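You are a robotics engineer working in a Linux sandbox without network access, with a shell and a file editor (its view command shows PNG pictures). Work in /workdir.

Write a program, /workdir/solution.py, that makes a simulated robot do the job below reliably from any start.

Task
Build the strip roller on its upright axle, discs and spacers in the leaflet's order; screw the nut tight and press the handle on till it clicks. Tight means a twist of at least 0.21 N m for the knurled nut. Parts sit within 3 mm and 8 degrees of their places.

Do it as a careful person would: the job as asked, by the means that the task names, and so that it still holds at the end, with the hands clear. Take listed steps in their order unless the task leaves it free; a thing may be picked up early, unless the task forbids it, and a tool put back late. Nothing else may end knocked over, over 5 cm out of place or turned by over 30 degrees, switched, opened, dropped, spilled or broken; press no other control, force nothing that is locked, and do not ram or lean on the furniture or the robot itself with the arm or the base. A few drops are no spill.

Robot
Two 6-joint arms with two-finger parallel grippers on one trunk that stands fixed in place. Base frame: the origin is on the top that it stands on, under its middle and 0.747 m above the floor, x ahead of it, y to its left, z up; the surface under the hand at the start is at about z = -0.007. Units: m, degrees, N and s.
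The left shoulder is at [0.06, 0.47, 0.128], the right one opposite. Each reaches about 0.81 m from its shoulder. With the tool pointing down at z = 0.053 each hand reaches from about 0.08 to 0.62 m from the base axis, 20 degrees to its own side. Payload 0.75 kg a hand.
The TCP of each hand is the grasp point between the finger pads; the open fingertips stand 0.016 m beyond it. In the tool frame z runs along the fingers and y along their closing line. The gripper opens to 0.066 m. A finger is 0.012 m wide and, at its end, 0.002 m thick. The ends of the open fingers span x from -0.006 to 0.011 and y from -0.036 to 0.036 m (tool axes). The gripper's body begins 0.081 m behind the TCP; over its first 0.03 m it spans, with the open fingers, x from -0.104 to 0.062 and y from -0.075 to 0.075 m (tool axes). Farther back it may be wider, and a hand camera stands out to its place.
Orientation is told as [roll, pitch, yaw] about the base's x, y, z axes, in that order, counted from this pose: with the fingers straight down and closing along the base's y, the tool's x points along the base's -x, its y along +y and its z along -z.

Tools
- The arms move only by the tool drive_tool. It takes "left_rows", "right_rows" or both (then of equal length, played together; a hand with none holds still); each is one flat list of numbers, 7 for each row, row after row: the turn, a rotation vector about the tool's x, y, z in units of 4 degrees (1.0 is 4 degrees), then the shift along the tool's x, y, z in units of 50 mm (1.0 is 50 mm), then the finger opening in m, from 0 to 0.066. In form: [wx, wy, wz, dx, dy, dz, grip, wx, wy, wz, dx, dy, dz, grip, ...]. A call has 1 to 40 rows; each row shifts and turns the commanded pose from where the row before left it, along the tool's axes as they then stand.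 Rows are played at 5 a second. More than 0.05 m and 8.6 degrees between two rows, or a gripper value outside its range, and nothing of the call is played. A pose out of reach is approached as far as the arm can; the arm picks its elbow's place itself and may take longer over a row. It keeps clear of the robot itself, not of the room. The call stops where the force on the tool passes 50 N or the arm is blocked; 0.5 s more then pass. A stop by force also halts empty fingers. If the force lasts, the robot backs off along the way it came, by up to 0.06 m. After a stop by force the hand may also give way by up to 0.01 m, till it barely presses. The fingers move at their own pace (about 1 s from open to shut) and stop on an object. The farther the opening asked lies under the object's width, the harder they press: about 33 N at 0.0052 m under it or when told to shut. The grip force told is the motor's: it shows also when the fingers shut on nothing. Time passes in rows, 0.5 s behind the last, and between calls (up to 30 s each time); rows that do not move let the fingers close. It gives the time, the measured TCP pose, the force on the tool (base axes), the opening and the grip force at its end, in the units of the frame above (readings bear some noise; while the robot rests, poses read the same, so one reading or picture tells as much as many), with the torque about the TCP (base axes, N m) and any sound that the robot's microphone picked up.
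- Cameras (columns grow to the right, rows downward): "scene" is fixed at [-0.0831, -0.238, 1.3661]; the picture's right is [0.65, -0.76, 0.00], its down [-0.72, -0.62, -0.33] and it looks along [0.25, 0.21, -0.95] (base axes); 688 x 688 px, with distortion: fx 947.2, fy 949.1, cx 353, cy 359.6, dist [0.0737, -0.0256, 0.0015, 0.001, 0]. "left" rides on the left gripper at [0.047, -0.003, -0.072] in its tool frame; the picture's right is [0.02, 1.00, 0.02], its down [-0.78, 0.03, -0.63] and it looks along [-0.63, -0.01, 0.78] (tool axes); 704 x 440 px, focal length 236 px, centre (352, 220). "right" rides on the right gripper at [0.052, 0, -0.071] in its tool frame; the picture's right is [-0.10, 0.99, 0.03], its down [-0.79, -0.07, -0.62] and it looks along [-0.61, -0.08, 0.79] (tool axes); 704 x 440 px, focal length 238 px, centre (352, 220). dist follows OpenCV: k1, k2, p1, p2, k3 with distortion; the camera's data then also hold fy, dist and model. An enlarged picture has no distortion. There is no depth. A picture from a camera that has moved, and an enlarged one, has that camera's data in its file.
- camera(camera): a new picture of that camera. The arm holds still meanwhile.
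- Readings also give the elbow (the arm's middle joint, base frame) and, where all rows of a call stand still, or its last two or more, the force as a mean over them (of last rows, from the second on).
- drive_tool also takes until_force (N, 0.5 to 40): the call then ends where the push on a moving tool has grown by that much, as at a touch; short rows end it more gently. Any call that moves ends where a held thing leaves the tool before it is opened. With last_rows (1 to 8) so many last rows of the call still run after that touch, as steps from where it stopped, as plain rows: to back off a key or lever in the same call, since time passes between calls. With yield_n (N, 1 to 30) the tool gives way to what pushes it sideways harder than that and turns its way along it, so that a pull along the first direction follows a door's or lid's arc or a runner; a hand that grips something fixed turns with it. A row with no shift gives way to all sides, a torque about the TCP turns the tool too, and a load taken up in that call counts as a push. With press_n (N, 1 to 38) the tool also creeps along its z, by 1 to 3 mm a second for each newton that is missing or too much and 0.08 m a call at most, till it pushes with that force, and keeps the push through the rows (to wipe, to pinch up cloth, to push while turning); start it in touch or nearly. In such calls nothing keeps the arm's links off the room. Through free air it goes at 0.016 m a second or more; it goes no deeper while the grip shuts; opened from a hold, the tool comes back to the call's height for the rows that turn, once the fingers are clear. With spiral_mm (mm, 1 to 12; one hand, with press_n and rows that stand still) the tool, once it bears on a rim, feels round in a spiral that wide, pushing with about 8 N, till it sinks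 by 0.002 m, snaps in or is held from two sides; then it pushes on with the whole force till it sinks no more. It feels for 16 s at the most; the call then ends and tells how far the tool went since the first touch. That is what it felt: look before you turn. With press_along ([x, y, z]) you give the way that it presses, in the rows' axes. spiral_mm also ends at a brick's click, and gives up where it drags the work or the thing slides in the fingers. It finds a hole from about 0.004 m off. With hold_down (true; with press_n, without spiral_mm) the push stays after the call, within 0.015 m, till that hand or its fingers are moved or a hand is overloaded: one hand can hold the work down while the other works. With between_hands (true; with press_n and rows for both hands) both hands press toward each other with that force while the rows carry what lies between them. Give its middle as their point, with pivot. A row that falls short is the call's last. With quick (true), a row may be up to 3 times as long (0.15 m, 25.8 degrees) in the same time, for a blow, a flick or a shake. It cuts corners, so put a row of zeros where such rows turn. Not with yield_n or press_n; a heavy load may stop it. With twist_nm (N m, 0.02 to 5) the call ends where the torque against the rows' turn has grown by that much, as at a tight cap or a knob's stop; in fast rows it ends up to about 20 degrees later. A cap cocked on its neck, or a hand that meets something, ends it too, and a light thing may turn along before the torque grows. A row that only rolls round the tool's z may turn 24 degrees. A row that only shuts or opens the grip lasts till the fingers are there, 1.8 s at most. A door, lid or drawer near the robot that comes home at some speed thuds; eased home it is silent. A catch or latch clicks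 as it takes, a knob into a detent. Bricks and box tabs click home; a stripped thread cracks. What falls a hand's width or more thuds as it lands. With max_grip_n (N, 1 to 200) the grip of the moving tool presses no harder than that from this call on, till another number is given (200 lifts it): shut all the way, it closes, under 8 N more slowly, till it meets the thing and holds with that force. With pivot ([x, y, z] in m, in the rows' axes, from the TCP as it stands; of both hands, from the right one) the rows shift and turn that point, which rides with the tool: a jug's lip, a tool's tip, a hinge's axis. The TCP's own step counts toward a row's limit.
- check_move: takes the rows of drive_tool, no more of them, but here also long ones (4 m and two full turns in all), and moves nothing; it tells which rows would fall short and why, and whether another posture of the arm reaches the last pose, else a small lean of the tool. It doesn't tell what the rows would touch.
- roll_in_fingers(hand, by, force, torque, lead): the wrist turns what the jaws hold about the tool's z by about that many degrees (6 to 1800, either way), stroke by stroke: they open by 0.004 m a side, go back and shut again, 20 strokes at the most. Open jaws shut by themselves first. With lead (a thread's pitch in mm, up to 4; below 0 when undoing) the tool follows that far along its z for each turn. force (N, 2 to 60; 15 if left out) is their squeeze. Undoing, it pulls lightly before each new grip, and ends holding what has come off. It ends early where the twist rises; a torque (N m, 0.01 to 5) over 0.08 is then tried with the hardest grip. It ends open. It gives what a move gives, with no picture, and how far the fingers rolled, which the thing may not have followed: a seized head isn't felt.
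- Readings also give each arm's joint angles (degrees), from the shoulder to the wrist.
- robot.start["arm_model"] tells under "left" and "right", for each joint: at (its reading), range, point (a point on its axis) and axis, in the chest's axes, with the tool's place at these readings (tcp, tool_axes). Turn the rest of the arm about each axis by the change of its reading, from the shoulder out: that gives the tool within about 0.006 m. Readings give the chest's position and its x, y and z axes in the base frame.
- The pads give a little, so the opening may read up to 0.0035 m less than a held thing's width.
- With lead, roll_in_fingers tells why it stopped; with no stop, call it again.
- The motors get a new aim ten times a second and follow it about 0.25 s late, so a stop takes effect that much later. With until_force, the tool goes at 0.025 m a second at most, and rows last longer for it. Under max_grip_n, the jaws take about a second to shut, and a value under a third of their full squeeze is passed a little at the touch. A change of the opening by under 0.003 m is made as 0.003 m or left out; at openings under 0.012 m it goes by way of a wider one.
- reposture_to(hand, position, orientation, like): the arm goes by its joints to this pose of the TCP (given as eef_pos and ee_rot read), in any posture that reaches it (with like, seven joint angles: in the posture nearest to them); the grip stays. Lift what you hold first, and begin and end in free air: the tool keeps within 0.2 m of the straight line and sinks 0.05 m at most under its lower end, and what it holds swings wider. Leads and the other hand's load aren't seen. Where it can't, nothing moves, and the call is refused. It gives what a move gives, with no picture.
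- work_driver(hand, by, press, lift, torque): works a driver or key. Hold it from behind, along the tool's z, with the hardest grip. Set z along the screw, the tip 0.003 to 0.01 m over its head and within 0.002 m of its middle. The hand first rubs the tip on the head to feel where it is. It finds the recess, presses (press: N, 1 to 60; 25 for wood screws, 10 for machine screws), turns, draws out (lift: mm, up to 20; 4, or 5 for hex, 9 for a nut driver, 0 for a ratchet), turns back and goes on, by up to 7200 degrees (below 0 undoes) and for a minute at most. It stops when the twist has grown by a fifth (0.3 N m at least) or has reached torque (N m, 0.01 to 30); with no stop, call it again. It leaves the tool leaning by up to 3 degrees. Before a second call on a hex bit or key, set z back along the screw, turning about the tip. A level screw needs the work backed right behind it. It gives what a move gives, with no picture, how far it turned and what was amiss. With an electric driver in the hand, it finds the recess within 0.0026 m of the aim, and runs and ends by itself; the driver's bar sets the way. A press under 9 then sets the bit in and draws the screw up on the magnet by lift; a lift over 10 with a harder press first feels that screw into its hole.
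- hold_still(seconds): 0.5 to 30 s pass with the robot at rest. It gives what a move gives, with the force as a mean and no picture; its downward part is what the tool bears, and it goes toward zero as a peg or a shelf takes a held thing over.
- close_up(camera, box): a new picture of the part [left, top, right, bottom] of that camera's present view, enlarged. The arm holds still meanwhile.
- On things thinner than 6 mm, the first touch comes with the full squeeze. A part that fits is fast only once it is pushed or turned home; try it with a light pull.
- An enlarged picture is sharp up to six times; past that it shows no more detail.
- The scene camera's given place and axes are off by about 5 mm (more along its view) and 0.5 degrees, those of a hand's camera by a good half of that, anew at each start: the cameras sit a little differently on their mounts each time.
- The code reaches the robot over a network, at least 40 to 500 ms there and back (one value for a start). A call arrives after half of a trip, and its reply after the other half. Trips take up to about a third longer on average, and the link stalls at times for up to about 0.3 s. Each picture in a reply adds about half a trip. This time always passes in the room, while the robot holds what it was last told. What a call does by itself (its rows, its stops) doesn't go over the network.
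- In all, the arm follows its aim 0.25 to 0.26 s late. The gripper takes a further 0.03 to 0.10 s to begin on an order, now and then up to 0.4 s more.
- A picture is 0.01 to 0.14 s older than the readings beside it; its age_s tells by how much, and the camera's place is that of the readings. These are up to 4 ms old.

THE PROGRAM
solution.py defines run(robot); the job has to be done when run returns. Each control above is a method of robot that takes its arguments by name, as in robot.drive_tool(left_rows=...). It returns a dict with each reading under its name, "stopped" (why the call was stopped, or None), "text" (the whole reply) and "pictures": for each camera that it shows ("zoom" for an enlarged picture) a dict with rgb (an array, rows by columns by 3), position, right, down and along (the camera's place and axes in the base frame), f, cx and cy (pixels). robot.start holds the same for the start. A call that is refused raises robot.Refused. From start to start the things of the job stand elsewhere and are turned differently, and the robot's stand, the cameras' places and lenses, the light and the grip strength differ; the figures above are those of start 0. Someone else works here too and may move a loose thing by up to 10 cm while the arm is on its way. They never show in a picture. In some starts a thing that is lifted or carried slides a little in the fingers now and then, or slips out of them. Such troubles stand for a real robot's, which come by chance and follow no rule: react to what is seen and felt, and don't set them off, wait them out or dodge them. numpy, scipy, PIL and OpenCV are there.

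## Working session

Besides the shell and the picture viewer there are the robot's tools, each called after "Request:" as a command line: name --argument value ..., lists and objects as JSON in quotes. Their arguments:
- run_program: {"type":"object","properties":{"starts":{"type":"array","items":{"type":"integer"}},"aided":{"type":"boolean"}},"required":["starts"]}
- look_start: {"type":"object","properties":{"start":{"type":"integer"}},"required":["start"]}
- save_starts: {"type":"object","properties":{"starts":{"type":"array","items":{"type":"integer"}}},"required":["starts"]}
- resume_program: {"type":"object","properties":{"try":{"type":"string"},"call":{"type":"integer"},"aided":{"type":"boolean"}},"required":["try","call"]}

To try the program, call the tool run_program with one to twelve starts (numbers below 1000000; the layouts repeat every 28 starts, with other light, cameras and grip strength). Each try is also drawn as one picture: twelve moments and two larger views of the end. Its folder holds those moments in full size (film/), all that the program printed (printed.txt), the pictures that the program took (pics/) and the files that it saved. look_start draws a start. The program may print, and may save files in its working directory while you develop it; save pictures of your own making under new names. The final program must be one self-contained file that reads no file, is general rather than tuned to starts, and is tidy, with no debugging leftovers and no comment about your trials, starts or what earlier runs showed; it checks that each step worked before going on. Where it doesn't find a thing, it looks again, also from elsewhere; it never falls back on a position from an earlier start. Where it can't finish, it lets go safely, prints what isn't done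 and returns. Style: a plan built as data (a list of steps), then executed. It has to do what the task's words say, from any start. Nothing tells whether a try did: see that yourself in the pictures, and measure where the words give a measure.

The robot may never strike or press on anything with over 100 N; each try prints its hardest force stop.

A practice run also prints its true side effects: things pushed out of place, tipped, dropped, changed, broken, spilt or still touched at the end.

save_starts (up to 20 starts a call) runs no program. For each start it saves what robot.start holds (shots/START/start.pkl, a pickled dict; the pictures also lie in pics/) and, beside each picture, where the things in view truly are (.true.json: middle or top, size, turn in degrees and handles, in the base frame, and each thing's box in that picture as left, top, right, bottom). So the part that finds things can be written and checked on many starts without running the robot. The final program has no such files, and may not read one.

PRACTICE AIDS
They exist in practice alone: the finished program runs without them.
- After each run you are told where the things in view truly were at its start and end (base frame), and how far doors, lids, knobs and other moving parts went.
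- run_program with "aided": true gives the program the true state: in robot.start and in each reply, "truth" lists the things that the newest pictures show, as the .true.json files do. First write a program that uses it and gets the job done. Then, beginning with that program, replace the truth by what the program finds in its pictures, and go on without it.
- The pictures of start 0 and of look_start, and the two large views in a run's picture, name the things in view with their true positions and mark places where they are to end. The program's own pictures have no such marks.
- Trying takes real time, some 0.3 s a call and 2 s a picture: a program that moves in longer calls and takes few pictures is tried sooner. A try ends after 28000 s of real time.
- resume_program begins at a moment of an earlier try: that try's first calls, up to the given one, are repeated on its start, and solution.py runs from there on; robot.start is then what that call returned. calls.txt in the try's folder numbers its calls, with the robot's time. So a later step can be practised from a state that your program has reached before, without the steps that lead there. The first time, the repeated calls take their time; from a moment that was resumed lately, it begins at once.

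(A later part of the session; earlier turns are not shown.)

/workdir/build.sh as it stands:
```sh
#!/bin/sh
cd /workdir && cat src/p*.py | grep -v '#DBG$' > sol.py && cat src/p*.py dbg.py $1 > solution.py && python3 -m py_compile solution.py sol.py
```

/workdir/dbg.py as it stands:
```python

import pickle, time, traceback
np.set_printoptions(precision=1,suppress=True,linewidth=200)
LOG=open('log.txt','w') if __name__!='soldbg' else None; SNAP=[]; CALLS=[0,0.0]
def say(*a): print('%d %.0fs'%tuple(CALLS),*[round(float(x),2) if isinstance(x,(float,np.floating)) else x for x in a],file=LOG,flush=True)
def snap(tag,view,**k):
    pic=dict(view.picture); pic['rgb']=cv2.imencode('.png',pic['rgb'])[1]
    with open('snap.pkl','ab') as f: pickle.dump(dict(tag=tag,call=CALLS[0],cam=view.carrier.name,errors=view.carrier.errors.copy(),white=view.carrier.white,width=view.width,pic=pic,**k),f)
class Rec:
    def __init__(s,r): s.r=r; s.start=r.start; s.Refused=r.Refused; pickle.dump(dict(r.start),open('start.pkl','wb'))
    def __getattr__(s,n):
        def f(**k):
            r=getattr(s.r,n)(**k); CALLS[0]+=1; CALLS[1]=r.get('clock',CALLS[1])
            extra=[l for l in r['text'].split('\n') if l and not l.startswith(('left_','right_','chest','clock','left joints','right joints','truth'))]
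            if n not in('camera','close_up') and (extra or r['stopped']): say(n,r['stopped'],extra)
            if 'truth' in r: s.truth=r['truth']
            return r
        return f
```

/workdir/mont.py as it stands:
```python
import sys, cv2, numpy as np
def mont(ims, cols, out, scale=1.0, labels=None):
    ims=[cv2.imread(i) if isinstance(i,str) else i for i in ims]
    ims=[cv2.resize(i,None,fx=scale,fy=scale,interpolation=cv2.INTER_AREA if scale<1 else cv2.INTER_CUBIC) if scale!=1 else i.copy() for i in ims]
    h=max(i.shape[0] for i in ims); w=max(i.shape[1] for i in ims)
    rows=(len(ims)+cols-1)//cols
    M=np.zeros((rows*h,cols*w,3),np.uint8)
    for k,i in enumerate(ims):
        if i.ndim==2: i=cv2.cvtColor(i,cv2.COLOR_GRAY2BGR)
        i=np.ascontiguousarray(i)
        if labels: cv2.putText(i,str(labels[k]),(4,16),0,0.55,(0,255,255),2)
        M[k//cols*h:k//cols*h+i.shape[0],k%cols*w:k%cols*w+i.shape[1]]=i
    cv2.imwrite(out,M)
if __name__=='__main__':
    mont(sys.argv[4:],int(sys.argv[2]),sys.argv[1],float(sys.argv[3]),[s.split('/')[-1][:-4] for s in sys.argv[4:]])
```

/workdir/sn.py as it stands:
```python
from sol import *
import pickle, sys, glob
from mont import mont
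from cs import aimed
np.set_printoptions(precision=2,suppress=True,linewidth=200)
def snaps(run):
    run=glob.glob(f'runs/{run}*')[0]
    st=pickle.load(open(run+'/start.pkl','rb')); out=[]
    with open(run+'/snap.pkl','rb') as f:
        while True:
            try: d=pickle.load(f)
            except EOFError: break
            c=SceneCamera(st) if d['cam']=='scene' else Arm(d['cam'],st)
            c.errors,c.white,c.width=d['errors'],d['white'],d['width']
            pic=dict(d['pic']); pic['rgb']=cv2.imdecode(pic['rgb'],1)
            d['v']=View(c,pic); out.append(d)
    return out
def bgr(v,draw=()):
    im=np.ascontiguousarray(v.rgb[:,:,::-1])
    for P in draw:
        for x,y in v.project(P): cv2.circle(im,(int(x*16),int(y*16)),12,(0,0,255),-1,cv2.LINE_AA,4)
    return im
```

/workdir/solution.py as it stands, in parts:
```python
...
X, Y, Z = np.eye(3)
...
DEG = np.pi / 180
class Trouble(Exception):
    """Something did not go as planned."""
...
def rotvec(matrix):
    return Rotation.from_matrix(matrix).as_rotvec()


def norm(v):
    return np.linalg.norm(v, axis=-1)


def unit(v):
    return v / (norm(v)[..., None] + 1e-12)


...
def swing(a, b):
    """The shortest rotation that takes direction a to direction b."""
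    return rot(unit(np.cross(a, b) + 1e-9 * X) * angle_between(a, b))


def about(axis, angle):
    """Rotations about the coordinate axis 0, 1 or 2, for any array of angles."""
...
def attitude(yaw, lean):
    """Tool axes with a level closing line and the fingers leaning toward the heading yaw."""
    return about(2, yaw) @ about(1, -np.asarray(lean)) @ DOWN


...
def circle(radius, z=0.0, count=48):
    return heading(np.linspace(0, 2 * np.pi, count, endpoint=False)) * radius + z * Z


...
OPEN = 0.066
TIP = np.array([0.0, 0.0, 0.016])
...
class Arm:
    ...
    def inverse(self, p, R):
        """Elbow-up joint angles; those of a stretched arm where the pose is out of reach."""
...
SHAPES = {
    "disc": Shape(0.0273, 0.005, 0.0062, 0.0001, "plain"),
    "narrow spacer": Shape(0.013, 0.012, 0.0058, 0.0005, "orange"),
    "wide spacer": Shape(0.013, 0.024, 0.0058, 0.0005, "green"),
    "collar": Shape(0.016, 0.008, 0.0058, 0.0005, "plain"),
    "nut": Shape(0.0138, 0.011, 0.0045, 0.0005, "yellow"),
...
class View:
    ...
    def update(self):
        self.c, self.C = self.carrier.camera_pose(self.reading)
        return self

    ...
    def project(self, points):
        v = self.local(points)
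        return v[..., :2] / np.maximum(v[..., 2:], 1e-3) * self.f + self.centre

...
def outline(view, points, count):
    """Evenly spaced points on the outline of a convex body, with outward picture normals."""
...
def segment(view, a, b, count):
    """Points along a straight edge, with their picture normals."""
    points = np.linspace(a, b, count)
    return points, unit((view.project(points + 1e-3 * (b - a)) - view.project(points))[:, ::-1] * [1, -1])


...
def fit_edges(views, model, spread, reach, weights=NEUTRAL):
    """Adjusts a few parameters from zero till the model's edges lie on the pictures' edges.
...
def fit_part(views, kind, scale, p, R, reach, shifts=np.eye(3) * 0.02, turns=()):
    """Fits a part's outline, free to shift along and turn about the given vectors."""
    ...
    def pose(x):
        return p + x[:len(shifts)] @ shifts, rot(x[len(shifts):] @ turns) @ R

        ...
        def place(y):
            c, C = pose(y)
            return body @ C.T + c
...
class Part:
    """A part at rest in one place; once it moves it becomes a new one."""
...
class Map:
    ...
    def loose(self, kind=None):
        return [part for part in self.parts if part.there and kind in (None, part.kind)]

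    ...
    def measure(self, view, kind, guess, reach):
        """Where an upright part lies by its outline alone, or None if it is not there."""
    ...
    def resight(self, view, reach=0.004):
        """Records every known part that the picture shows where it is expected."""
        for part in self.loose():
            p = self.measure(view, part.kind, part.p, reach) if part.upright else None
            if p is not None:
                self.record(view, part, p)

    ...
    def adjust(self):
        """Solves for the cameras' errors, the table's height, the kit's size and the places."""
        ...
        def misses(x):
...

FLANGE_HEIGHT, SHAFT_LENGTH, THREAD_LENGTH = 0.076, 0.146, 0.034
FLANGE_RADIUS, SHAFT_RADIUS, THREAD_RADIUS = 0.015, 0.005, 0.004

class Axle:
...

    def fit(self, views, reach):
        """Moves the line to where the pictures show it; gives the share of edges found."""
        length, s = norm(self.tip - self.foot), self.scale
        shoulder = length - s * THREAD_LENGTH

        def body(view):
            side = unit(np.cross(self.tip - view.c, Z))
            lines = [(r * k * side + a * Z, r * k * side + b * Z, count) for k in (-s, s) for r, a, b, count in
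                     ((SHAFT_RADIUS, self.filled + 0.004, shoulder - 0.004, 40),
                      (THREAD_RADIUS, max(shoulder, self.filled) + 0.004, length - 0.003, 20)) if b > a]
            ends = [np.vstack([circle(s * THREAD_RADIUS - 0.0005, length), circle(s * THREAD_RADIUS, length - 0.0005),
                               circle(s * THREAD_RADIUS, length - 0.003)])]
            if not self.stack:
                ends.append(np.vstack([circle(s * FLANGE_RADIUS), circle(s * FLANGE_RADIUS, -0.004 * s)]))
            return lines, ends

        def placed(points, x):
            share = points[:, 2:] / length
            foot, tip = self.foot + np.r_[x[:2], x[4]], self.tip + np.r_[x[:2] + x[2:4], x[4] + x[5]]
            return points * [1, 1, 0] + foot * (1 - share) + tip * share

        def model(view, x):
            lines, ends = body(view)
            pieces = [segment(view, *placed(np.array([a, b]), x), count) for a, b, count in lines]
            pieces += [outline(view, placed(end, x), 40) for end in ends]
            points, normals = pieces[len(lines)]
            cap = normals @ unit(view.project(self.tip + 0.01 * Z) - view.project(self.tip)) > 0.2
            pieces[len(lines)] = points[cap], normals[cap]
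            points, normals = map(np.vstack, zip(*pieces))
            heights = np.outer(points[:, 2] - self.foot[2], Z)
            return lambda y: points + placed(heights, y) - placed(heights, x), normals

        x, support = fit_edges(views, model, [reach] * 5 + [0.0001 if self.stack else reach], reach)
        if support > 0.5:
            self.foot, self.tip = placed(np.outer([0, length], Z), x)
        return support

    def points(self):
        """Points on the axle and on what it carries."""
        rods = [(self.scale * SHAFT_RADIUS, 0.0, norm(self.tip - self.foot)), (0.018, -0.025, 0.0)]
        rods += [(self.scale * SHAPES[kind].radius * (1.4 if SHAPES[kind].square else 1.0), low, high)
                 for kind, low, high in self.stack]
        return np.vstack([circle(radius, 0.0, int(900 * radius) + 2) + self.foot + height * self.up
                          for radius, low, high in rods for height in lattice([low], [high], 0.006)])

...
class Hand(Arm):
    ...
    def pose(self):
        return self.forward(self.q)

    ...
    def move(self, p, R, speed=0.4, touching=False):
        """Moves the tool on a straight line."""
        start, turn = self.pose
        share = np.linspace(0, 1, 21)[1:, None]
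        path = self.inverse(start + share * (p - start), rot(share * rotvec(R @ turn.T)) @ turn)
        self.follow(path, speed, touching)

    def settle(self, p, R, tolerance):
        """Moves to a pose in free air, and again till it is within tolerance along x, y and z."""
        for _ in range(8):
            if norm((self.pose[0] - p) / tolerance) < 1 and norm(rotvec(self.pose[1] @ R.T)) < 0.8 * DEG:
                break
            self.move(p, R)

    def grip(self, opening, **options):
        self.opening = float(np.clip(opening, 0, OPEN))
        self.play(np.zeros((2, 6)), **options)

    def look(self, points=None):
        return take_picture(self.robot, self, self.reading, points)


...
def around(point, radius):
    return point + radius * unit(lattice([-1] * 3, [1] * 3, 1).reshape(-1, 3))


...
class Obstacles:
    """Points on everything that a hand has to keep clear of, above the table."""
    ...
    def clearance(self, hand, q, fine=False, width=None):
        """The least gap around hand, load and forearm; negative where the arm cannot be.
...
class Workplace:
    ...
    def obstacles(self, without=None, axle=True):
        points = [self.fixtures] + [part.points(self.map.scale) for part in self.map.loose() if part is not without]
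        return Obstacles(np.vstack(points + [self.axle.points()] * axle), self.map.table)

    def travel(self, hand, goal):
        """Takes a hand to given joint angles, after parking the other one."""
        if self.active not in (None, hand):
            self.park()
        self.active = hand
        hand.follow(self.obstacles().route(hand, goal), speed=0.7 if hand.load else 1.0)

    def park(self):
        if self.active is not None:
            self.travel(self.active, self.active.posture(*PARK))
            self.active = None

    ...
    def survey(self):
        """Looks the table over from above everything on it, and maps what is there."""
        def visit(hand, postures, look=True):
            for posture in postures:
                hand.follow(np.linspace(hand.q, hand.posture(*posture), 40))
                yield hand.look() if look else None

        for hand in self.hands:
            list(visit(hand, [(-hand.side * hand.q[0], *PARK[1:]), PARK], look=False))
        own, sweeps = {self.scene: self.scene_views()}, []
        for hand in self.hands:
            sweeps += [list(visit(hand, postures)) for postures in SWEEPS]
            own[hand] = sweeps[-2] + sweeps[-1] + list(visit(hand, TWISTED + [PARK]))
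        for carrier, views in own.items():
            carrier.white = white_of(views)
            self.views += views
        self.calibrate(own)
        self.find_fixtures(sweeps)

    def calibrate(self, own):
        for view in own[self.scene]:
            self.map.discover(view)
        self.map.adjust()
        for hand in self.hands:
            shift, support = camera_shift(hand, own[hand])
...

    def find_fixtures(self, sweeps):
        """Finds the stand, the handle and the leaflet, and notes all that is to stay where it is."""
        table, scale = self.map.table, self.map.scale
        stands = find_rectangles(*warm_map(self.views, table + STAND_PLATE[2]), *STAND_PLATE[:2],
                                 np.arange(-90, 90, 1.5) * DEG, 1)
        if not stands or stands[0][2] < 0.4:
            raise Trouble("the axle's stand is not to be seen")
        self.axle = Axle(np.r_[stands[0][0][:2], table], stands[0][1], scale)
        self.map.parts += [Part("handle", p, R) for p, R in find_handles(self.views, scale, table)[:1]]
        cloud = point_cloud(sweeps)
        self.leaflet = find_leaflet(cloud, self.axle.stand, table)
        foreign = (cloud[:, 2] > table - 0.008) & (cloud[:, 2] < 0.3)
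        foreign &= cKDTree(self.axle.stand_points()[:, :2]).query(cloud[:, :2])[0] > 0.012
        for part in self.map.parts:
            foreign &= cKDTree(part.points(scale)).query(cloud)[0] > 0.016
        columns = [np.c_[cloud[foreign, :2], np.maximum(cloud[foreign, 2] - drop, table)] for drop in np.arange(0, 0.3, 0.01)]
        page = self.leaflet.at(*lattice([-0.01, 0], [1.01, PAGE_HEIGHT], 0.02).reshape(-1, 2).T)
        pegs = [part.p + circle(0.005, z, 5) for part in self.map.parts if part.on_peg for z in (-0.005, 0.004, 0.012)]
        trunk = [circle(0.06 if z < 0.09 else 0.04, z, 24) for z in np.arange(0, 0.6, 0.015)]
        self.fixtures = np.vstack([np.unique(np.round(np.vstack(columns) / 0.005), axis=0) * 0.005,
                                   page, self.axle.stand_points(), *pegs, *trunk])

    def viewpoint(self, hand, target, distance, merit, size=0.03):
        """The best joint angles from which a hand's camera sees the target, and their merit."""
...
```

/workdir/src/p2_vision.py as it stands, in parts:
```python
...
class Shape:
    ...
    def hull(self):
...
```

```bash
cd /workdir && cat > ed.py <<'EOF'
def sub(f,a,b,n=1):
    import glob
    f=f if '.' in f else glob.glob(f'/workdir/src/{f}*.py')[0]
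    s=open(f).read(); assert a in s,(f,a); assert n==0 or s.count(a)==n,(f,a,s.count(a)); open(f,'w').write(s.replace(a,b))
def between(f,a,b,new):
    import glob
    f=f if '.' in f else glob.glob(f'/workdir/src/{f}*.py')[0]
    s=open(f).read(); assert s.count(a)==1,(f,a,s.count(a)); i=s.index(a); j=s.index(b,i+1) if b else len(s); open(f,'w').write(s[:i]+new+s[j:])
EOF
python3 - <<'EOF'
from ed import *
sub('p4','FLANGE_HEIGHT, SHAFT_LENGTH, THREAD_LENGTH = 0.076, 0.146, 0.034','FLANGE_HEIGHT, SHAFT_LENGTH, THREAD_LENGTH = 0.079, 0.146, 0.032')
sub('p4','= 0.015, 0.005, 0.004','= 0.015, 0.005, 0.0038')
between('p4','    def fit(self, views, reach):','    def points(self):','''    def fit(self, views, reach):
        """Moves the line to where the pictures show it; gives the share of edges found."""
        length, s = norm(self.tip - self.foot), self.scale
        shoulder = length - s * THREAD_LENGTH
        rods = [(s * SHAFT_RADIUS, self.filled + 0.004, shoulder - 0.003, 40),
                (s * THREAD_RADIUS, max(shoulder, self.filled) + 0.003, length - 0.003, 30)]
        point = np.vstack([circle(s * r, length - s * back) for r, back in ((0.0029, 0), (0.0039, 0.0014), (0.0039, 0.004))])

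        def placed(points, x):
            share = points[:, 2:] / length
            foot, tip = self.foot + x[:3], self.tip + x[:3] + np.r_[x[3:5], 0]
            return points * [1, 1, 0] * (1 + x[5]) + foot * (1 - share) + tip * share

        def model(view, x):
            side = unit(np.cross(self.tip - view.c, Z))
            body, normals = outline(view, point + placed(length * Z[None], x) - length * Z, 90)
            cap = normals @ unit(view.project(self.tip + 0.01 * Z) - view.project(self.tip)) > 0.3
            pieces = [(body[cap] - placed(length * Z[None], x) + length * Z, normals[cap])]
            for k, (radius, low, high, count) in itertools.product((-1, 1), rods):
                if high > low + 0.005:
                    line = np.linspace(low * Z, high * Z, count) + k * radius * side
                    pieces.append((line, segment(view, *placed(line[[0, -1]], x), count)[1]))
            body, normals = map(np.vstack, zip(*pieces))
            return lambda y: placed(body, y), normals

        x, support = fit_edges(views, model, [0.001 if self.stack else reach] * 3 + [reach, reach, 0.03], reach)
        if support > 0.5:
            self.foot, self.tip = placed(np.outer([0, length], Z), x)
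        return support

''')
sub('p6','''        self.calibrate(own)
        self.find_fixtures(sweeps)
''','''        self.calibrate(own)
        self.find_fixtures(sweeps)
        for hand in self.hands:
            self.calibrate_closely(hand)
        for view in self.views:
            view.update()
        self.find_fixtures(sweeps)
''')
sub('p6','''    def find_fixtures(self, sweeps):''','''    def calibrate_closely(self, hand):
        """Looks at the parts from near by, in postures that differ as much as they can."""
        parts = [part for part in self.map.loose() if norm(part.p - hand.shoulder) < 0.68]
        used = [hand.q]

        def novelty(sight, q):
            return np.where(sight[:, 2] < -0.55, norm((q[:, None] - used) * [1, 1, 1, 1, 1, 0.5]).min(axis=1), -np.inf)

        for k, part in enumerate(self.rng.permutation(parts * 3)):
            q, merit = self.viewpoint(hand, part.p, (0.22, 0.16)[k % 2], novelty, 0.05)
            if merit > 0 and len(used) <= 12:
                self.travel(hand, q)
                view = hand.look()
                for reach in (0.004, 0.008) if len(used) < 6 else (0.003,):
                    self.map.resight(view, reach)
                if len(used) % 2 == 0:
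                    self.map.adjust()
                used.append(q)
        say('calibrated', hand.name, len(used), np.percentile(norm(self.map.misses[:, :3]), [50, 90, 99]), round(self.map.scale, 3), self.map.table * 1e3)  #DBG

    def find_fixtures(self, sweeps):''')
sub('p6','''        self.map.parts += [Part("handle"''','''        self.map.parts = [part for part in self.map.parts if part.kind != "handle"]
        self.map.parts += [Part("handle"''')
sub('p3','''            p = self.measure(view, part.kind, part.p, reach) if part.upright else None
''','''            new = part.upright and (view.key, part) not in self.sightings
            p = self.measure(view, part.kind, part.p, reach) if new else None
''')
EOF
cat > src/p7_handling.py <<'EOF'


# ----------------------------------------------------------------------------- picking and placing

LEANS = np.arange(-35, 41, 5) * DEG
BEST_LEAN = 35 * DEG
ALL_ROUND = np.arange(0, 360, 10) * DEG


@dataclass
class Load:
    """A part's pose in the axes of the tool that holds it."""
    kind: str
    scale: float
    p: np.ndarray
    R: np.ndarray

    def points(self):
        return self.scale * SHAPES[self.kind].surface @ self.R.T + self.p

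    def tool_pose(self, p, R):
        """Where the tool stands when the part has this pose."""
        return p - R @ self.R.T @ self.p, R @ self.R.T

    def part_pose(self, p, R):
        """Where the part is when the tool has this pose."""
        return p + R @ self.p, R @ self.R


@dataclass
class Grasp:
    hand: Hand
    part: Part
    yaw: float
    lean: float
    merit: float


def hover(p, R):
    return p - 0.03 * R[..., 2] + 0.04 * Z, R


def strain(q):
    """A small cost, comparable with metres of clearance, for stretched or twisted postures."""
    stretch = np.maximum(55 * DEG - q[..., 2], 0) + np.maximum(35 * DEG - q[..., 4], 0)
    return 0.015 * stretch + 0.001 * q[..., 3] ** 2 + 0.0002 * q[..., 5] ** 2


class Handling(Workplace):
    """Picks parts up, keeps track of them in the hand, and sets them down."""

    def opening_for(self, kind):
        return min(OPEN, 2 * self.map.scale * SHAPES[kind].radius + 0.018)

    def half_height(self, kind):
        return self.map.scale * SHAPES[kind].height / 2

    def grasp_pose(self, part, yaw, lean):
        """The tool's pose with the pads on a part and the fingertips just off the table."""
        height = max(part.p[2] - self.map.table, 0.008)
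        depth = min((height - 0.0015 - 0.0045 * abs(np.sin(lean))) / np.cos(lean), 0.011)
        R = attitude(yaw, lean)
        return np.r_[part.p[:2], self.map.table + height] - R @ (TIP + 0.003 * X - depth * Z), R

    def load_of(self, part, p, R):
        return Load(part.kind, self.map.scale, R.T @ (part.p - p), R.T @ part.R)

    def axle_target(self, kind):
        """The places that a part has to reach at the axle, and the axes that it may have there."""
        above = self.axle.tip + self.half_height(kind) * Z
        yaws = np.arange(0, 360, 90) * DEG if SHAPES[kind].square else ALL_ROUND
        return above + np.vstack([circle(0.02, 0.025, 4), -0.03 * Z]), self.axle.axes @ about(2, yaws)

    def best_turn(self, hand, load, target, obstacles):
        """Of the axes that a held part may have at its target, the easiest for the arm, and their merit."""
        places, turns = target
        p, R = load.tool_pose(places[:, None], turns)
        q = hand.inverse(p, R)
        merits = np.min(np.minimum(obstacles.clearance(hand, q, fine=True, width=OPEN), 0.02) - strain(q), axis=0)
        return turns[merits.argmax()], merits.max()

    def best_grasp(self, part, target):
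        """The way to take a part that leaves the most room, both there and at its target."""
        here, there = self.obstacles(without=part), self.obstacles(without=part, axle=False)
        lengthwise = np.arctan2(part.R[1, 2], part.R[0, 2])
        choices = [ALL_ROUND] if part.upright else [np.array([lengthwise]), np.array([lengthwise + np.pi])]
        best = Grasp(None, part, 0.0, 0.0, -1.0)
        for lean, hand, yaws in itertools.product(LEANS[::-1], self.hands, choices):
            cost = 0.01 * abs(lean - BEST_LEAN) * part.upright + 0.001 * (hand is not self.active)
            p, R = self.grasp_pose(part, yaws, lean)
            q = hand.inverse(np.linspace(p, hover(p, R)[0], 3), R)
            room = here.clearance(hand, q, fine=True, width=self.opening_for(part.kind))
            merits = np.min(np.minimum(room, 0.02) - strain(q), axis=0) - cost
            k = merits.argmax()
            if merits[k] > best.merit:
                merit = min(merits[k], self.best_turn(hand, self.load_of(part, p[k], R[k]), target, there)[1] - cost)
                if merit > best.merit:
                    best = Grasp(hand, part, yaws[k], lean, merit)
        return best

    def check_place(self, hand, part):
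        """Looks at a part about to be taken, and updates its place."""
        shape = SHAPES[part.kind]
        view = hand.look(around(part.p, np.hypot(shape.radius, shape.height / 2) + 0.012))
        snap('place', view, kind=part.kind, p=part.p, R=part.R, scale=self.map.scale)  #DBG
        shifts = np.diag([0.003, 0.003, 0.0002])
        p, R, support = fit_part([view], part.kind, self.map.scale, part.p, part.R, 0.004, shifts,
                                 [] if part.upright else [0.1 * Z])
        say('  place', (p - part.p) * 1e3, support)  #DBG
        if support < 0.55:
            raise Trouble(f"the {part.kind} is no longer where it was")
        return p, R

    def pick(self, grasp):
        hand, part = grasp.hand, grasp.part
        say('pick', part.kind, part.p * 1e3, hand.name, grasp.yaw / DEG, grasp.lean / DEG, grasp.merit * 1e3)  #DBG
        hand.opening = self.opening_for(part.kind)
        self.travel(hand, hand.inverse(*hover(*self.grasp_pose(part, grasp.yaw, grasp.lean))))
        part.p, part.R = self.check_place(hand, part)
        p, R = self.grasp_pose(part, grasp.yaw, grasp.lean)
        hand.move(p + 0.014 * Z, R)
        hand.settle(p + 0.012 * Z, R, [0.0015, 0.0015, 0.004])
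        hand.move(p + 0.003 * Z, R)
        hand.settle(p, R, [0.0012, 0.0012, 0.0008])
        self.check_place(hand, part)
        load = self.load_of(part, *hand.pose)
        load.p[1] = 0.0
        say('  at', (hand.pose[0] - p) * 1e3, hand.force)  #DBG
        hand.grip(0.0)
        say('  shut', hand.width * 1e3, (hand.pose[0] - p) * 1e3, hand.force)  #DBG
        hand.load, part.there = load, False
        hand.move(p + 0.025 * Z, R, speed=0.15)
        hand.move(*hover(p, R))
        self.check_load(hand)

    def check_load(self, hand):
        """Looks at the part in the hand, and updates its pose there."""
        load = hand.load
        if hand.width < 2 * load.scale * SHAPES[load.kind].radius - 0.006:
            raise Trouble(f"the {load.kind} is not in the hand")
        tcp, axes = hand.pose
        p, R = load.part_pose(tcp, axes)
        view = hand.look((1.3 * (load.points() - load.p) + load.p) @ axes.T + tcp)
        snap('load', view, kind=load.kind, p=p, R=R, scale=load.scale)  #DBG
        shifts = (axes * [0.002, 0.0005, 0.002]).T
        turns = [0.2 * axes[:, 1], 0.03 * np.cross(axes[:, 1], R[:, 2])]
        p1, R1, support = fit_part([view], load.kind, load.scale, p, R, 0.003, shifts, turns)
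        say('  load', (p1 - p) @ axes * 1e3, rotvec(R1 @ R.T) @ axes / DEG, support, hand.width * 1e3)  #DBG
        if support > 0.5:
            load.p, load.R = axes.T @ (p1 - tcp), axes.T @ R1


class Assembly(Handling):

    def fetch(self, kind):
        grasps = [self.best_grasp(part, self.axle_target(kind)) for part in self.map.loose(kind)]
        grasp = max(grasps, key=lambda g: g.merit)
        self.pick(grasp)
        return grasp.hand

    def on_axle(self, hand, height, turn):
        """The tool's pose with its part on the axle's line, the part's lower face that far over the tip."""
        up = self.axle.up
        return hand.load.tool_pose(self.axle.tip + (height + self.half_height(hand.load.kind)) * up,
                                   swing(turn[:, 2], up) @ turn)

    def line_up(self, hand):
        """Brings the held part right over the axle's tip."""
        load = hand.load
        turn = self.best_turn(hand, load, self.axle_target(load.kind), self.obstacles(axle=False))[0]
        p, R = self.on_axle(hand, 0.025, turn)
        self.travel(hand, hand.inverse(p + 0.035 * R[:, 1], R))
        views = []
        for side in (1, -1):
            if side < 0:
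                hand.move(p - 0.035 * R[:, 1], R)
            views.append(hand.look(around(self.axle.tip - 0.02 * Z, 0.03)))
            if not self.axle.stack:
                views.append(hand.look())
        before = self.axle.tip  #DBG
        support = self.axle.fit(views, 0.004)
        for view in views: snap('axle', view, foot=self.axle.foot, tip=self.axle.tip)  #DBG
        say('  axle', support, (self.axle.tip - before) * 1e3, self.axle.tip * 1e3, self.axle.up[:2] / DEG)  #DBG
        if support < 0.5:
            raise Trouble("the axle's tip is not to be seen")
        hand.move(*self.on_axle(hand, 0.01, turn))
        self.check_load(hand)
        hand.settle(*self.on_axle(hand, 0.003, turn), [0.0007, 0.0007, 0.002])
        return turn

    def lower(self, hand, height, turn, speed):
        p, R = self.on_axle(hand, height, turn)
        hand.move(p, R, speed, touching=True)
        say('  lower', height * 1e3, (hand.pose[0] - p) * 1e3, hand.force)  #DBG

    def slide_on(self, kind):
        hand = self.fetch(kind)
        turn = self.line_up(hand)
        self.lower(hand, -0.006, turn, 0.1)
        self.check_load(hand)
        heights = np.linspace(-0.01, self.axle.filled + 0.002 - norm(self.axle.tip - self.axle.foot), 40)
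        q = np.array([hand.inverse(*self.on_axle(hand, height, turn)) for height in heights])
        free = np.minimum.accumulate(Obstacles(self.axle.tip[None], -1).clearance(hand, q, fine=True, width=OPEN)) > 0.012
        self.lower(hand, heights[free][-1], turn, 0.2)
        self.check_load(hand)  #DBG
        self.let_go(hand)
        self.check_seat(hand, kind)

    def let_go(self, hand):
        hand.grip(self.opening_for(hand.load.kind))
        hand.load = None
        p, R = hand.pose
        hand.move(p - 0.06 * unit(R[:, 2] * [1, 1, 0]) + 0.01 * Z, R)

    def check_seat(self, hand, kind):
        axle = self.axle
        seat = axle.seat(kind)
        view = hand.look(around(seat, 0.035))
        snap('seat', view, kind=kind, p=seat, R=axle.axes, scale=axle.scale)  #DBG
        p, _, support = fit_part([view], kind, axle.scale, seat, axle.axes, 0.002, np.diag([0.0005, 0.0005, 0.003]))
        say('  seat', (p - seat) * 1e3, support)  #DBG
        axle.stack.append((kind, axle.filled, axle.filled + 2 * self.half_height(kind)))
        axle.filled += 2 * self.half_height(kind)
EOF
cat >> dbg.py <<'EOF'
def save(w,name):
    import copy
    r=w.robot; v=w.views; w.robot=None; w.views=[]
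    for h in w.hands: h.robot=None
    pickle.dump(w,open(f'{name}.pkl','wb')); say('saved',name)
    w.robot=r; w.views=v
    for h in w.hands: h.robot=r
EOF
cat > x4.py <<'EOF'

def run(robot):
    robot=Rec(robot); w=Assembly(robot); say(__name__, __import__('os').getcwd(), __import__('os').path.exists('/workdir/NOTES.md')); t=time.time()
    try:
        w.survey(); say('parts',len(w.map.parts),time.time()-t)
        try: save(w,'s0')
        except Exception as e: say(repr(e)); w.robot=w.hands[0].robot=w.hands[1].robot=robot
        for k in ['collar','disc','wide spacer','disc','narrow spacer']:
            w.slide_on(k)
        w.park()
    except Exception: say(traceback.format_exc())
    say(time.time()-t)
EOF
./build.sh x4.py && python3 -m pyflakes solution.py 2>/dev/null | head
```

```text
(no output)
```

Request:
run_program --starts '[35,33]' --aided true

```text
start 35: the program ran to its end; ended at 412 s after 176 calls; force stops 0; side effects: none; picture: runs/012_start35/film.png
truly, at the start (base frame, m): end collar middle [0.15, 0.129, -0.002], turned 24.0 degrees; fluted disc middle [0.3, 0.178, 0.014], turned -94.0 degrees; wide spacer middle [0.396, -0.256, 0.006], turned -82.0 degrees; fluted disc middle [0.297, 0.248, 0.014], turned 115.0 degrees; narrow spacer middle [0.346, 0.12, 0.0], turned -121.0 degrees; fluted disc middle [0.294, 0.32, 0.014], turned 80.0 degrees; narrow spacer middle [0.295, -0.016, 0.0], turned -162.0 degrees; fluted disc middle [0.371, 0.181, 0.014], turned -79.0 degrees; wide spacer middle [0.323, -0.115, 0.006], turned -171.0 degrees; fluted disc middle [0.37, 0.252, 0.014], turned -80.0 degrees; narrow spacer middle [0.177, -0.135, 0.0], turned -30.0 degrees; fluted disc middle [0.367, 0.32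, 0.014], turned -71.0 degrees; narrow spacer middle [0.241, -0.251, 0.0], turned -13.0 degrees; fluted disc middle [0.446, 0.184, 0.014], turned 96.0 degrees; end collar middle [0.298, 0.057, -0.002], turned 5.0 degrees; knurled nut middle [0.502, -0.168, 0.0], turned -162.0 degrees
truly, at the end (base frame, m): end collar middle [0.37, 0.035, 0.071], turned -39.0 degrees; fluted disc middle [0.3, 0.178, 0.014], turned -94.0 degrees; wide spacer middle [0.396, -0.256, 0.006], turned -82.0 degrees; fluted disc middle [0.297, 0.248, 0.014], turned 115.0 degrees; narrow spacer middle [0.346, 0.12, 0.0], turned -121.0 degrees; fluted disc middle [0.294, 0.32, 0.014], turned 80.0 degrees; narrow spacer middle [0.295, -0.016, 0.0], turned -162.0 degrees; fluted disc middle [0.371, 0.181, 0.014], turned -79.0 degrees; wide spacer middle [0.323, -0.115, 0.006], turned -171.0 degrees; fluted disc middle [0.37, 0.252, 0.014], turned -80.0 degrees; narrow spacer middle [0.177, -0.135, 0.0], turned -30.0 degrees; fluted disc middle [0.367, 0.32, 0.014], turned -71.0 degrees; narrow spacer middle [0.241, -0.251, 0.0], turned -13.0 degrees; fluted disc middle [0.446, 0.184, 0.014], turned 96.0 degrees; end collar middle [0.298, 0.057, -0.002], turned 5.0 degrees; knurled nut middle [0.502, -0.168, 0.0], turned -162.0 degrees

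start 33: the program ran to its end; ended at 279 s after 134 calls; force stops 0; side effects: none; picture: runs/012_start33/film.png
truly, at the start (base frame, m): end collar middle [0.354, -0.325, -0.002], turned -87.0 degrees; fluted disc middle [0.253, 0.133, 0.014], turned 120.0 degrees; wide spacer middle [0.404, -0.112, 0.006], turned 77.0 degrees; fluted disc middle [0.239, 0.207, 0.014], turned -93.0 degrees; narrow spacer middle [0.059, -0.201, 0.0], turned 132.0 degrees; fluted disc middle [0.222, 0.279, 0.014], turned 108.0 degrees; narrow spacer middle [0.178, -0.018, 0.0], turned 143.0 degrees; fluted disc middle [0.329, 0.148, 0.014], turned 104.0 degrees; wide spacer middle [0.449, -0.108, 0.006], turned -119.0 degrees; fluted disc middle [0.313, 0.223, 0.014], turned -62.0 degrees; narrow spacer middle [0.429, -0.02, 0.0], turned -150.0 degrees; fluted disc middle [0.299, 0.294, 0.014], turned -49.0 degrees; narrow spacer middle [0.527, -0.246, 0.0], turned -9.0 degrees; fluted disc middle [0.405, 0.166, 0.014], turned -79.0 degrees; end collar middle [0.48, -0.013, -0.002], turned 34.0 degrees; knurled nut middle [0.262, -0.186, -0.001], turned -140.0 degrees
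truly, at the end (base frame, m): end collar middle [0.354, -0.325, -0.002], turned -87.0 degrees; fluted disc middle [0.253, 0.133, 0.014], turned 120.0 degrees; wide spacer middle [0.404, -0.112, 0.006], turned 77.0 degrees; fluted disc middle [0.239, 0.207, 0.014], turned -93.0 degrees; narrow spacer middle [0.059, -0.201, 0.0], turned 132.0 degrees; fluted disc middle [0.222, 0.279, 0.014], turned 108.0 degrees; narrow spacer middle [0.178, -0.018, 0.0], turned 143.0 degrees; fluted disc middle [0.329, 0.148, 0.014], turned 104.0 degrees; wide spacer middle [0.449, -0.108, 0.006], turned -119.0 degrees; fluted disc middle [0.313, 0.223, 0.014], turned -62.0 degrees; narrow spacer middle [0.429, -0.02, 0.0], turned -150.0 degrees; fluted disc middle [0.299, 0.294, 0.014], turned -49.0 degrees; narrow spacer middle [0.527, -0.246, 0.0], turned -9.0 degrees; fluted disc middle [0.405, 0.166, 0.014], turned -79.0 degrees; end collar middle [0.48, -0.013, -0.002], turned 34.0 degrees; knurled nut middle [0.262, -0.186, -0.001], turned -140.0 degrees
```

```bash
cd /workdir && cat runs/012_start35/log.txt runs/012_start33/log.txt | cut -c1-260; ls runs/012_start35
```

```text
0 0s <run_path> /workdir/runs/012_start35 True
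117 239s calibrated left 13 [0.5 1.3 2.7] 0.92 -4.62
146 342s calibrated right 13 [0.6 1.4 3.3] 0.92 -5.08
146 342s parts 17 250.33
146 342s PicklingError("Can't pickle <class '<run_path>.Assembly'>: import of module '<run_path>' failed")
146 342s pick collar [149.6 128.8  -1.4] right 120.0 40.0 18.12
149 367s   place [ 0.3 -0.2  0.5] 0.88
153 372s   place [ 0.9 -0.5 -0.3] 0.87
153 372s   at [-0.4 -0.5 -0.3] [0.9 2.  3.2]
154 374s   shut 28.5 [-0.4 -0.5 -0.4] [-0.3 -0.8  2.7]
157 378s   load [-0.1  0.6 -0.8] [-0.  -0.4  0. ] 0.93 28.5
163 386s   axle 0.86 [-0.1 -0.5 -0.2] [369.9  37.5 230.5] [-0.  -0.1]
165 389s   load [ 1.4 -0.6  0.7] [ 0.2  0.3 -0.1] 0.97 28.5
167 392s   lower -6.0 [0.4 0.3 0.2] [ 8.5 11.9  2.9]
168 392s   load [-0.6  0.1  0.4] [-0.1 -0.1  0.1] 0.93 28.5
169 397s   lower -110.84 [0.  0.2 7.3] [0.7 0.1 3.4]
170 397s   load [ 0.2  0.2 -0. ] [ 0.   0.2 -0. ] 0.81 28.5
173 401s   seat [-0.9 -1.3  1.2] 0.77
173 401s pick disc [444.6 187.3  13.7] left 250.0 35.0 17.77
176 412s   place [ 0.3  0.1 -0.1] 0.46
176 412s Traceback (most recent call last):
  File "solution.py", line 1555, in run
    w.slide_on(k)
    ~~~~~~~~~~^^^
  File "solution.py", line 1495, in slide_on
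    hand = self.fetch(kind)
  File "solution.py", line 1456, in fetch
    self.pick(grasp)
    ~~~~~~~~~^^^^^^^
  File "solution.py", line 1417, in pick
    part.p, part.R = self.check_place(hand, part)
                     ~~~~~~~~~~~~~~~~^^^^^^^^^^^^
  File "solution.py", line 1409, in check_place
    raise Trouble(f"the {part.kind} is no longer where it was")
<run_path>.Trouble: the disc is no longer where it was

176 412s 294.6
0 0s <run_path> /workdir/runs/012_start33 True
117 216s calibrated left 13 [0.5 1.3 3.3] 0.98 -3.25
134 279s drive_tool None ["right hand out of reach, approached as far as the arm can: row 27 (row 27: the arm would meet the robot's body; short by 0.003 m and 1.0 degrees)"]
134 279s Traceback (most recent call last):
  File "solution.py", line 1551, in run
    w.survey(); say('parts',len(w.map.parts),time.time()-t)
    ~~~~~~~~^^
  File "solution.py", line 1214, in survey
    self.calibrate_closely(hand)
    ~~~~~~~~~~~~~~~~~~~~~~^^^^^^
  File "solution.py", line 1253, in calibrate_closely
    self.travel(hand, q)
    ~~~~~~~~~~~^^^^^^^^^
  File "solution.py", line 1182, in travel
    hand.follow(self.obstacles().route(hand, goal), speed=0.7 if hand.load else 1.0)
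    ~~~~~~~~~~~^^^^^^^^^^^^^^^^^^^^^^^^^^^^^^^^^^^^^^^^^^^^^^^^^^^^^^^^^^^^^^^^^^^^^
  File "solution.py", line 1027, in follow
    raise Trouble(f"the {self.name} hand did not get where it was sent")
<run_path>.Trouble: the right hand did not get where it was sent

134 279s 201.04
calls.txt
film
film.png
log.txt
pics
printed.txt
s0.pkl
snap.pkl
solution.py
start.pkl
```

View /workdir/runs/012_start33/film.png

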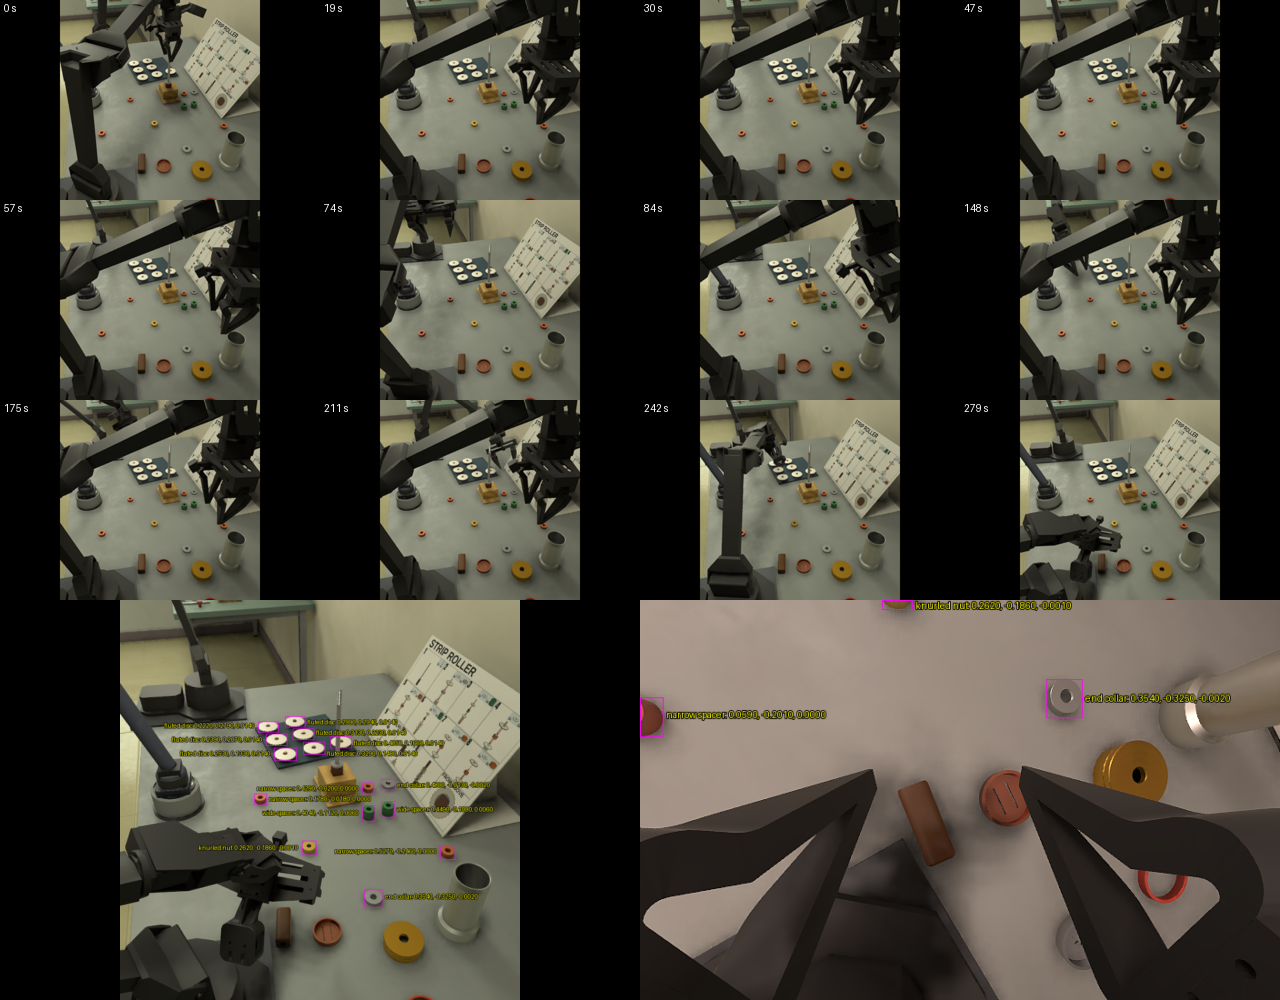

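```bash
cd /workdir && tail -5 runs/012_start33/calls.txt | cut -c1-600; cat > t11.py <<'EOF'
from sn import *
S=snaps(sys.argv[1])
lo,hi=int(sys.argv[2]),int(sys.argv[3]); tags=sys.argv[4:]
P=[d for d in S if lo<=d['call']<=hi and (not tags or d['tag'] in tags)][:16]
def dr(d):
    if 'kind' in d and 'R' in d: return [outline(d['v'],d['scale']*SHAPES[d['kind']].hull@d['R'].T+d['p'],60)[0]]
    if 'tip' in d: return [np.linspace(d['foot'],d['tip'],60)]
    return []
n=len(P)
mont([bgr(d['v'],dr(d)) for d in P],2 if n<5 else 3 if n<10 else 4,'v/a.png',1 if n<5 else 0.7 if n<10 else 0.55,['%d %s %s'%(d['call'],d['tag'],d.get('kind','')) for d in P])
EOF
cp t11.py show.py; python3 show.py 012_start35 0 999
```

```text
130 266.4 s drive_tool
131 266.5 s camera
132 272.4 s drive_tool
133 272.5 s camera
134 278.8 s drive_tool
```

View /workdir/v/a.png

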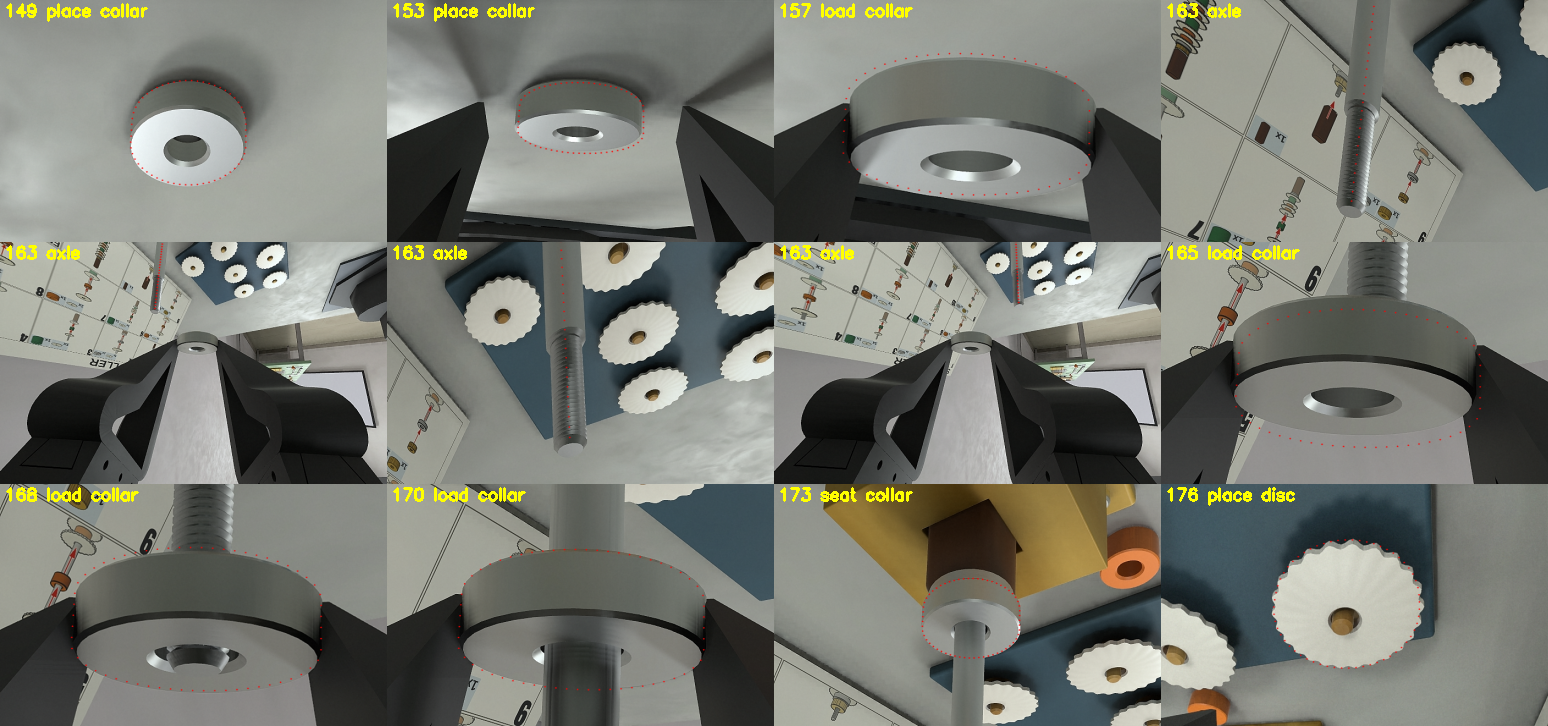

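```bash
cd /workdir && cat > t17.py <<'EOF'
from sn import *
for d in snaps('012_start35'):
    v=d['v']
    if d['tag']=='load':
        t,A=v.tool
        p,R,s=fit_part([v],d['kind'],d['scale'],d['p'],d['R'],0.003,np.eye(3)*0.003,[0.2*A[:,1],0.1*np.cross(A[:,1],Z)])
        print(d['call'],'pred',(d['p']-t)@A*1e3,'fit',(p-t)@A*1e3,R[:2,2]/DEG,s,v.picture.get('age_s'),p*1e3)
print(v.picture.keys())
EOF
python3 t17.py; ls runs/012_start35/film runs/012_start35/pics | head -30
```

```text
157 pred [ 5.45 -0.5  14.86] fit [ 5.33  0.12 14.02] [ 0.71 -0.41] 0.9273974730236696 0.017 [159.64 111.98  63.6 ]
165 pred [ 3.99  0.74 13.34] fit [ 5.4   0.15 14.05] [0.07 0.47] 0.9557151416740796 0.029 [372.31  36.54 238.1 ]
168 pred [ 5.96  0.04 13.71] fit [ 5.38  0.16 14.09] [-0.15 -0.25] 0.9298717385471458 0.046 [370.62  38.41 228.48]
170 pred [ 5.21 -0.03 14.11] fit [ 5.39  0.16 14.06] [-0.39 -0.55] 0.8068371007938197 0.026 [369.87  37.98 130.59]
dict_keys(['position', 'right', 'down', 'along', 'f', 'cx', 'cy', 'age_s', 'rgb'])
runs/012_start35/film:
00_0s.png
01_18s.png
02_36s.png
03_61s.png
04_80s.png
05_97s.png
06_151s.png
07_182s.png
08_218s.png
09_286s.png
10_366s.png
11_412s.png

runs/012_start35/pics:
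000_left.json
000_left.png
000_right.json
000_right.png
000_scene.json
000_scene.png
007_zoom.json
007_zoom.png
008_zoom.json
008_zoom.png
009_zoom.json
009_zoom.png
010_zoom.json
010_zoom.png
011_zoom.json
```

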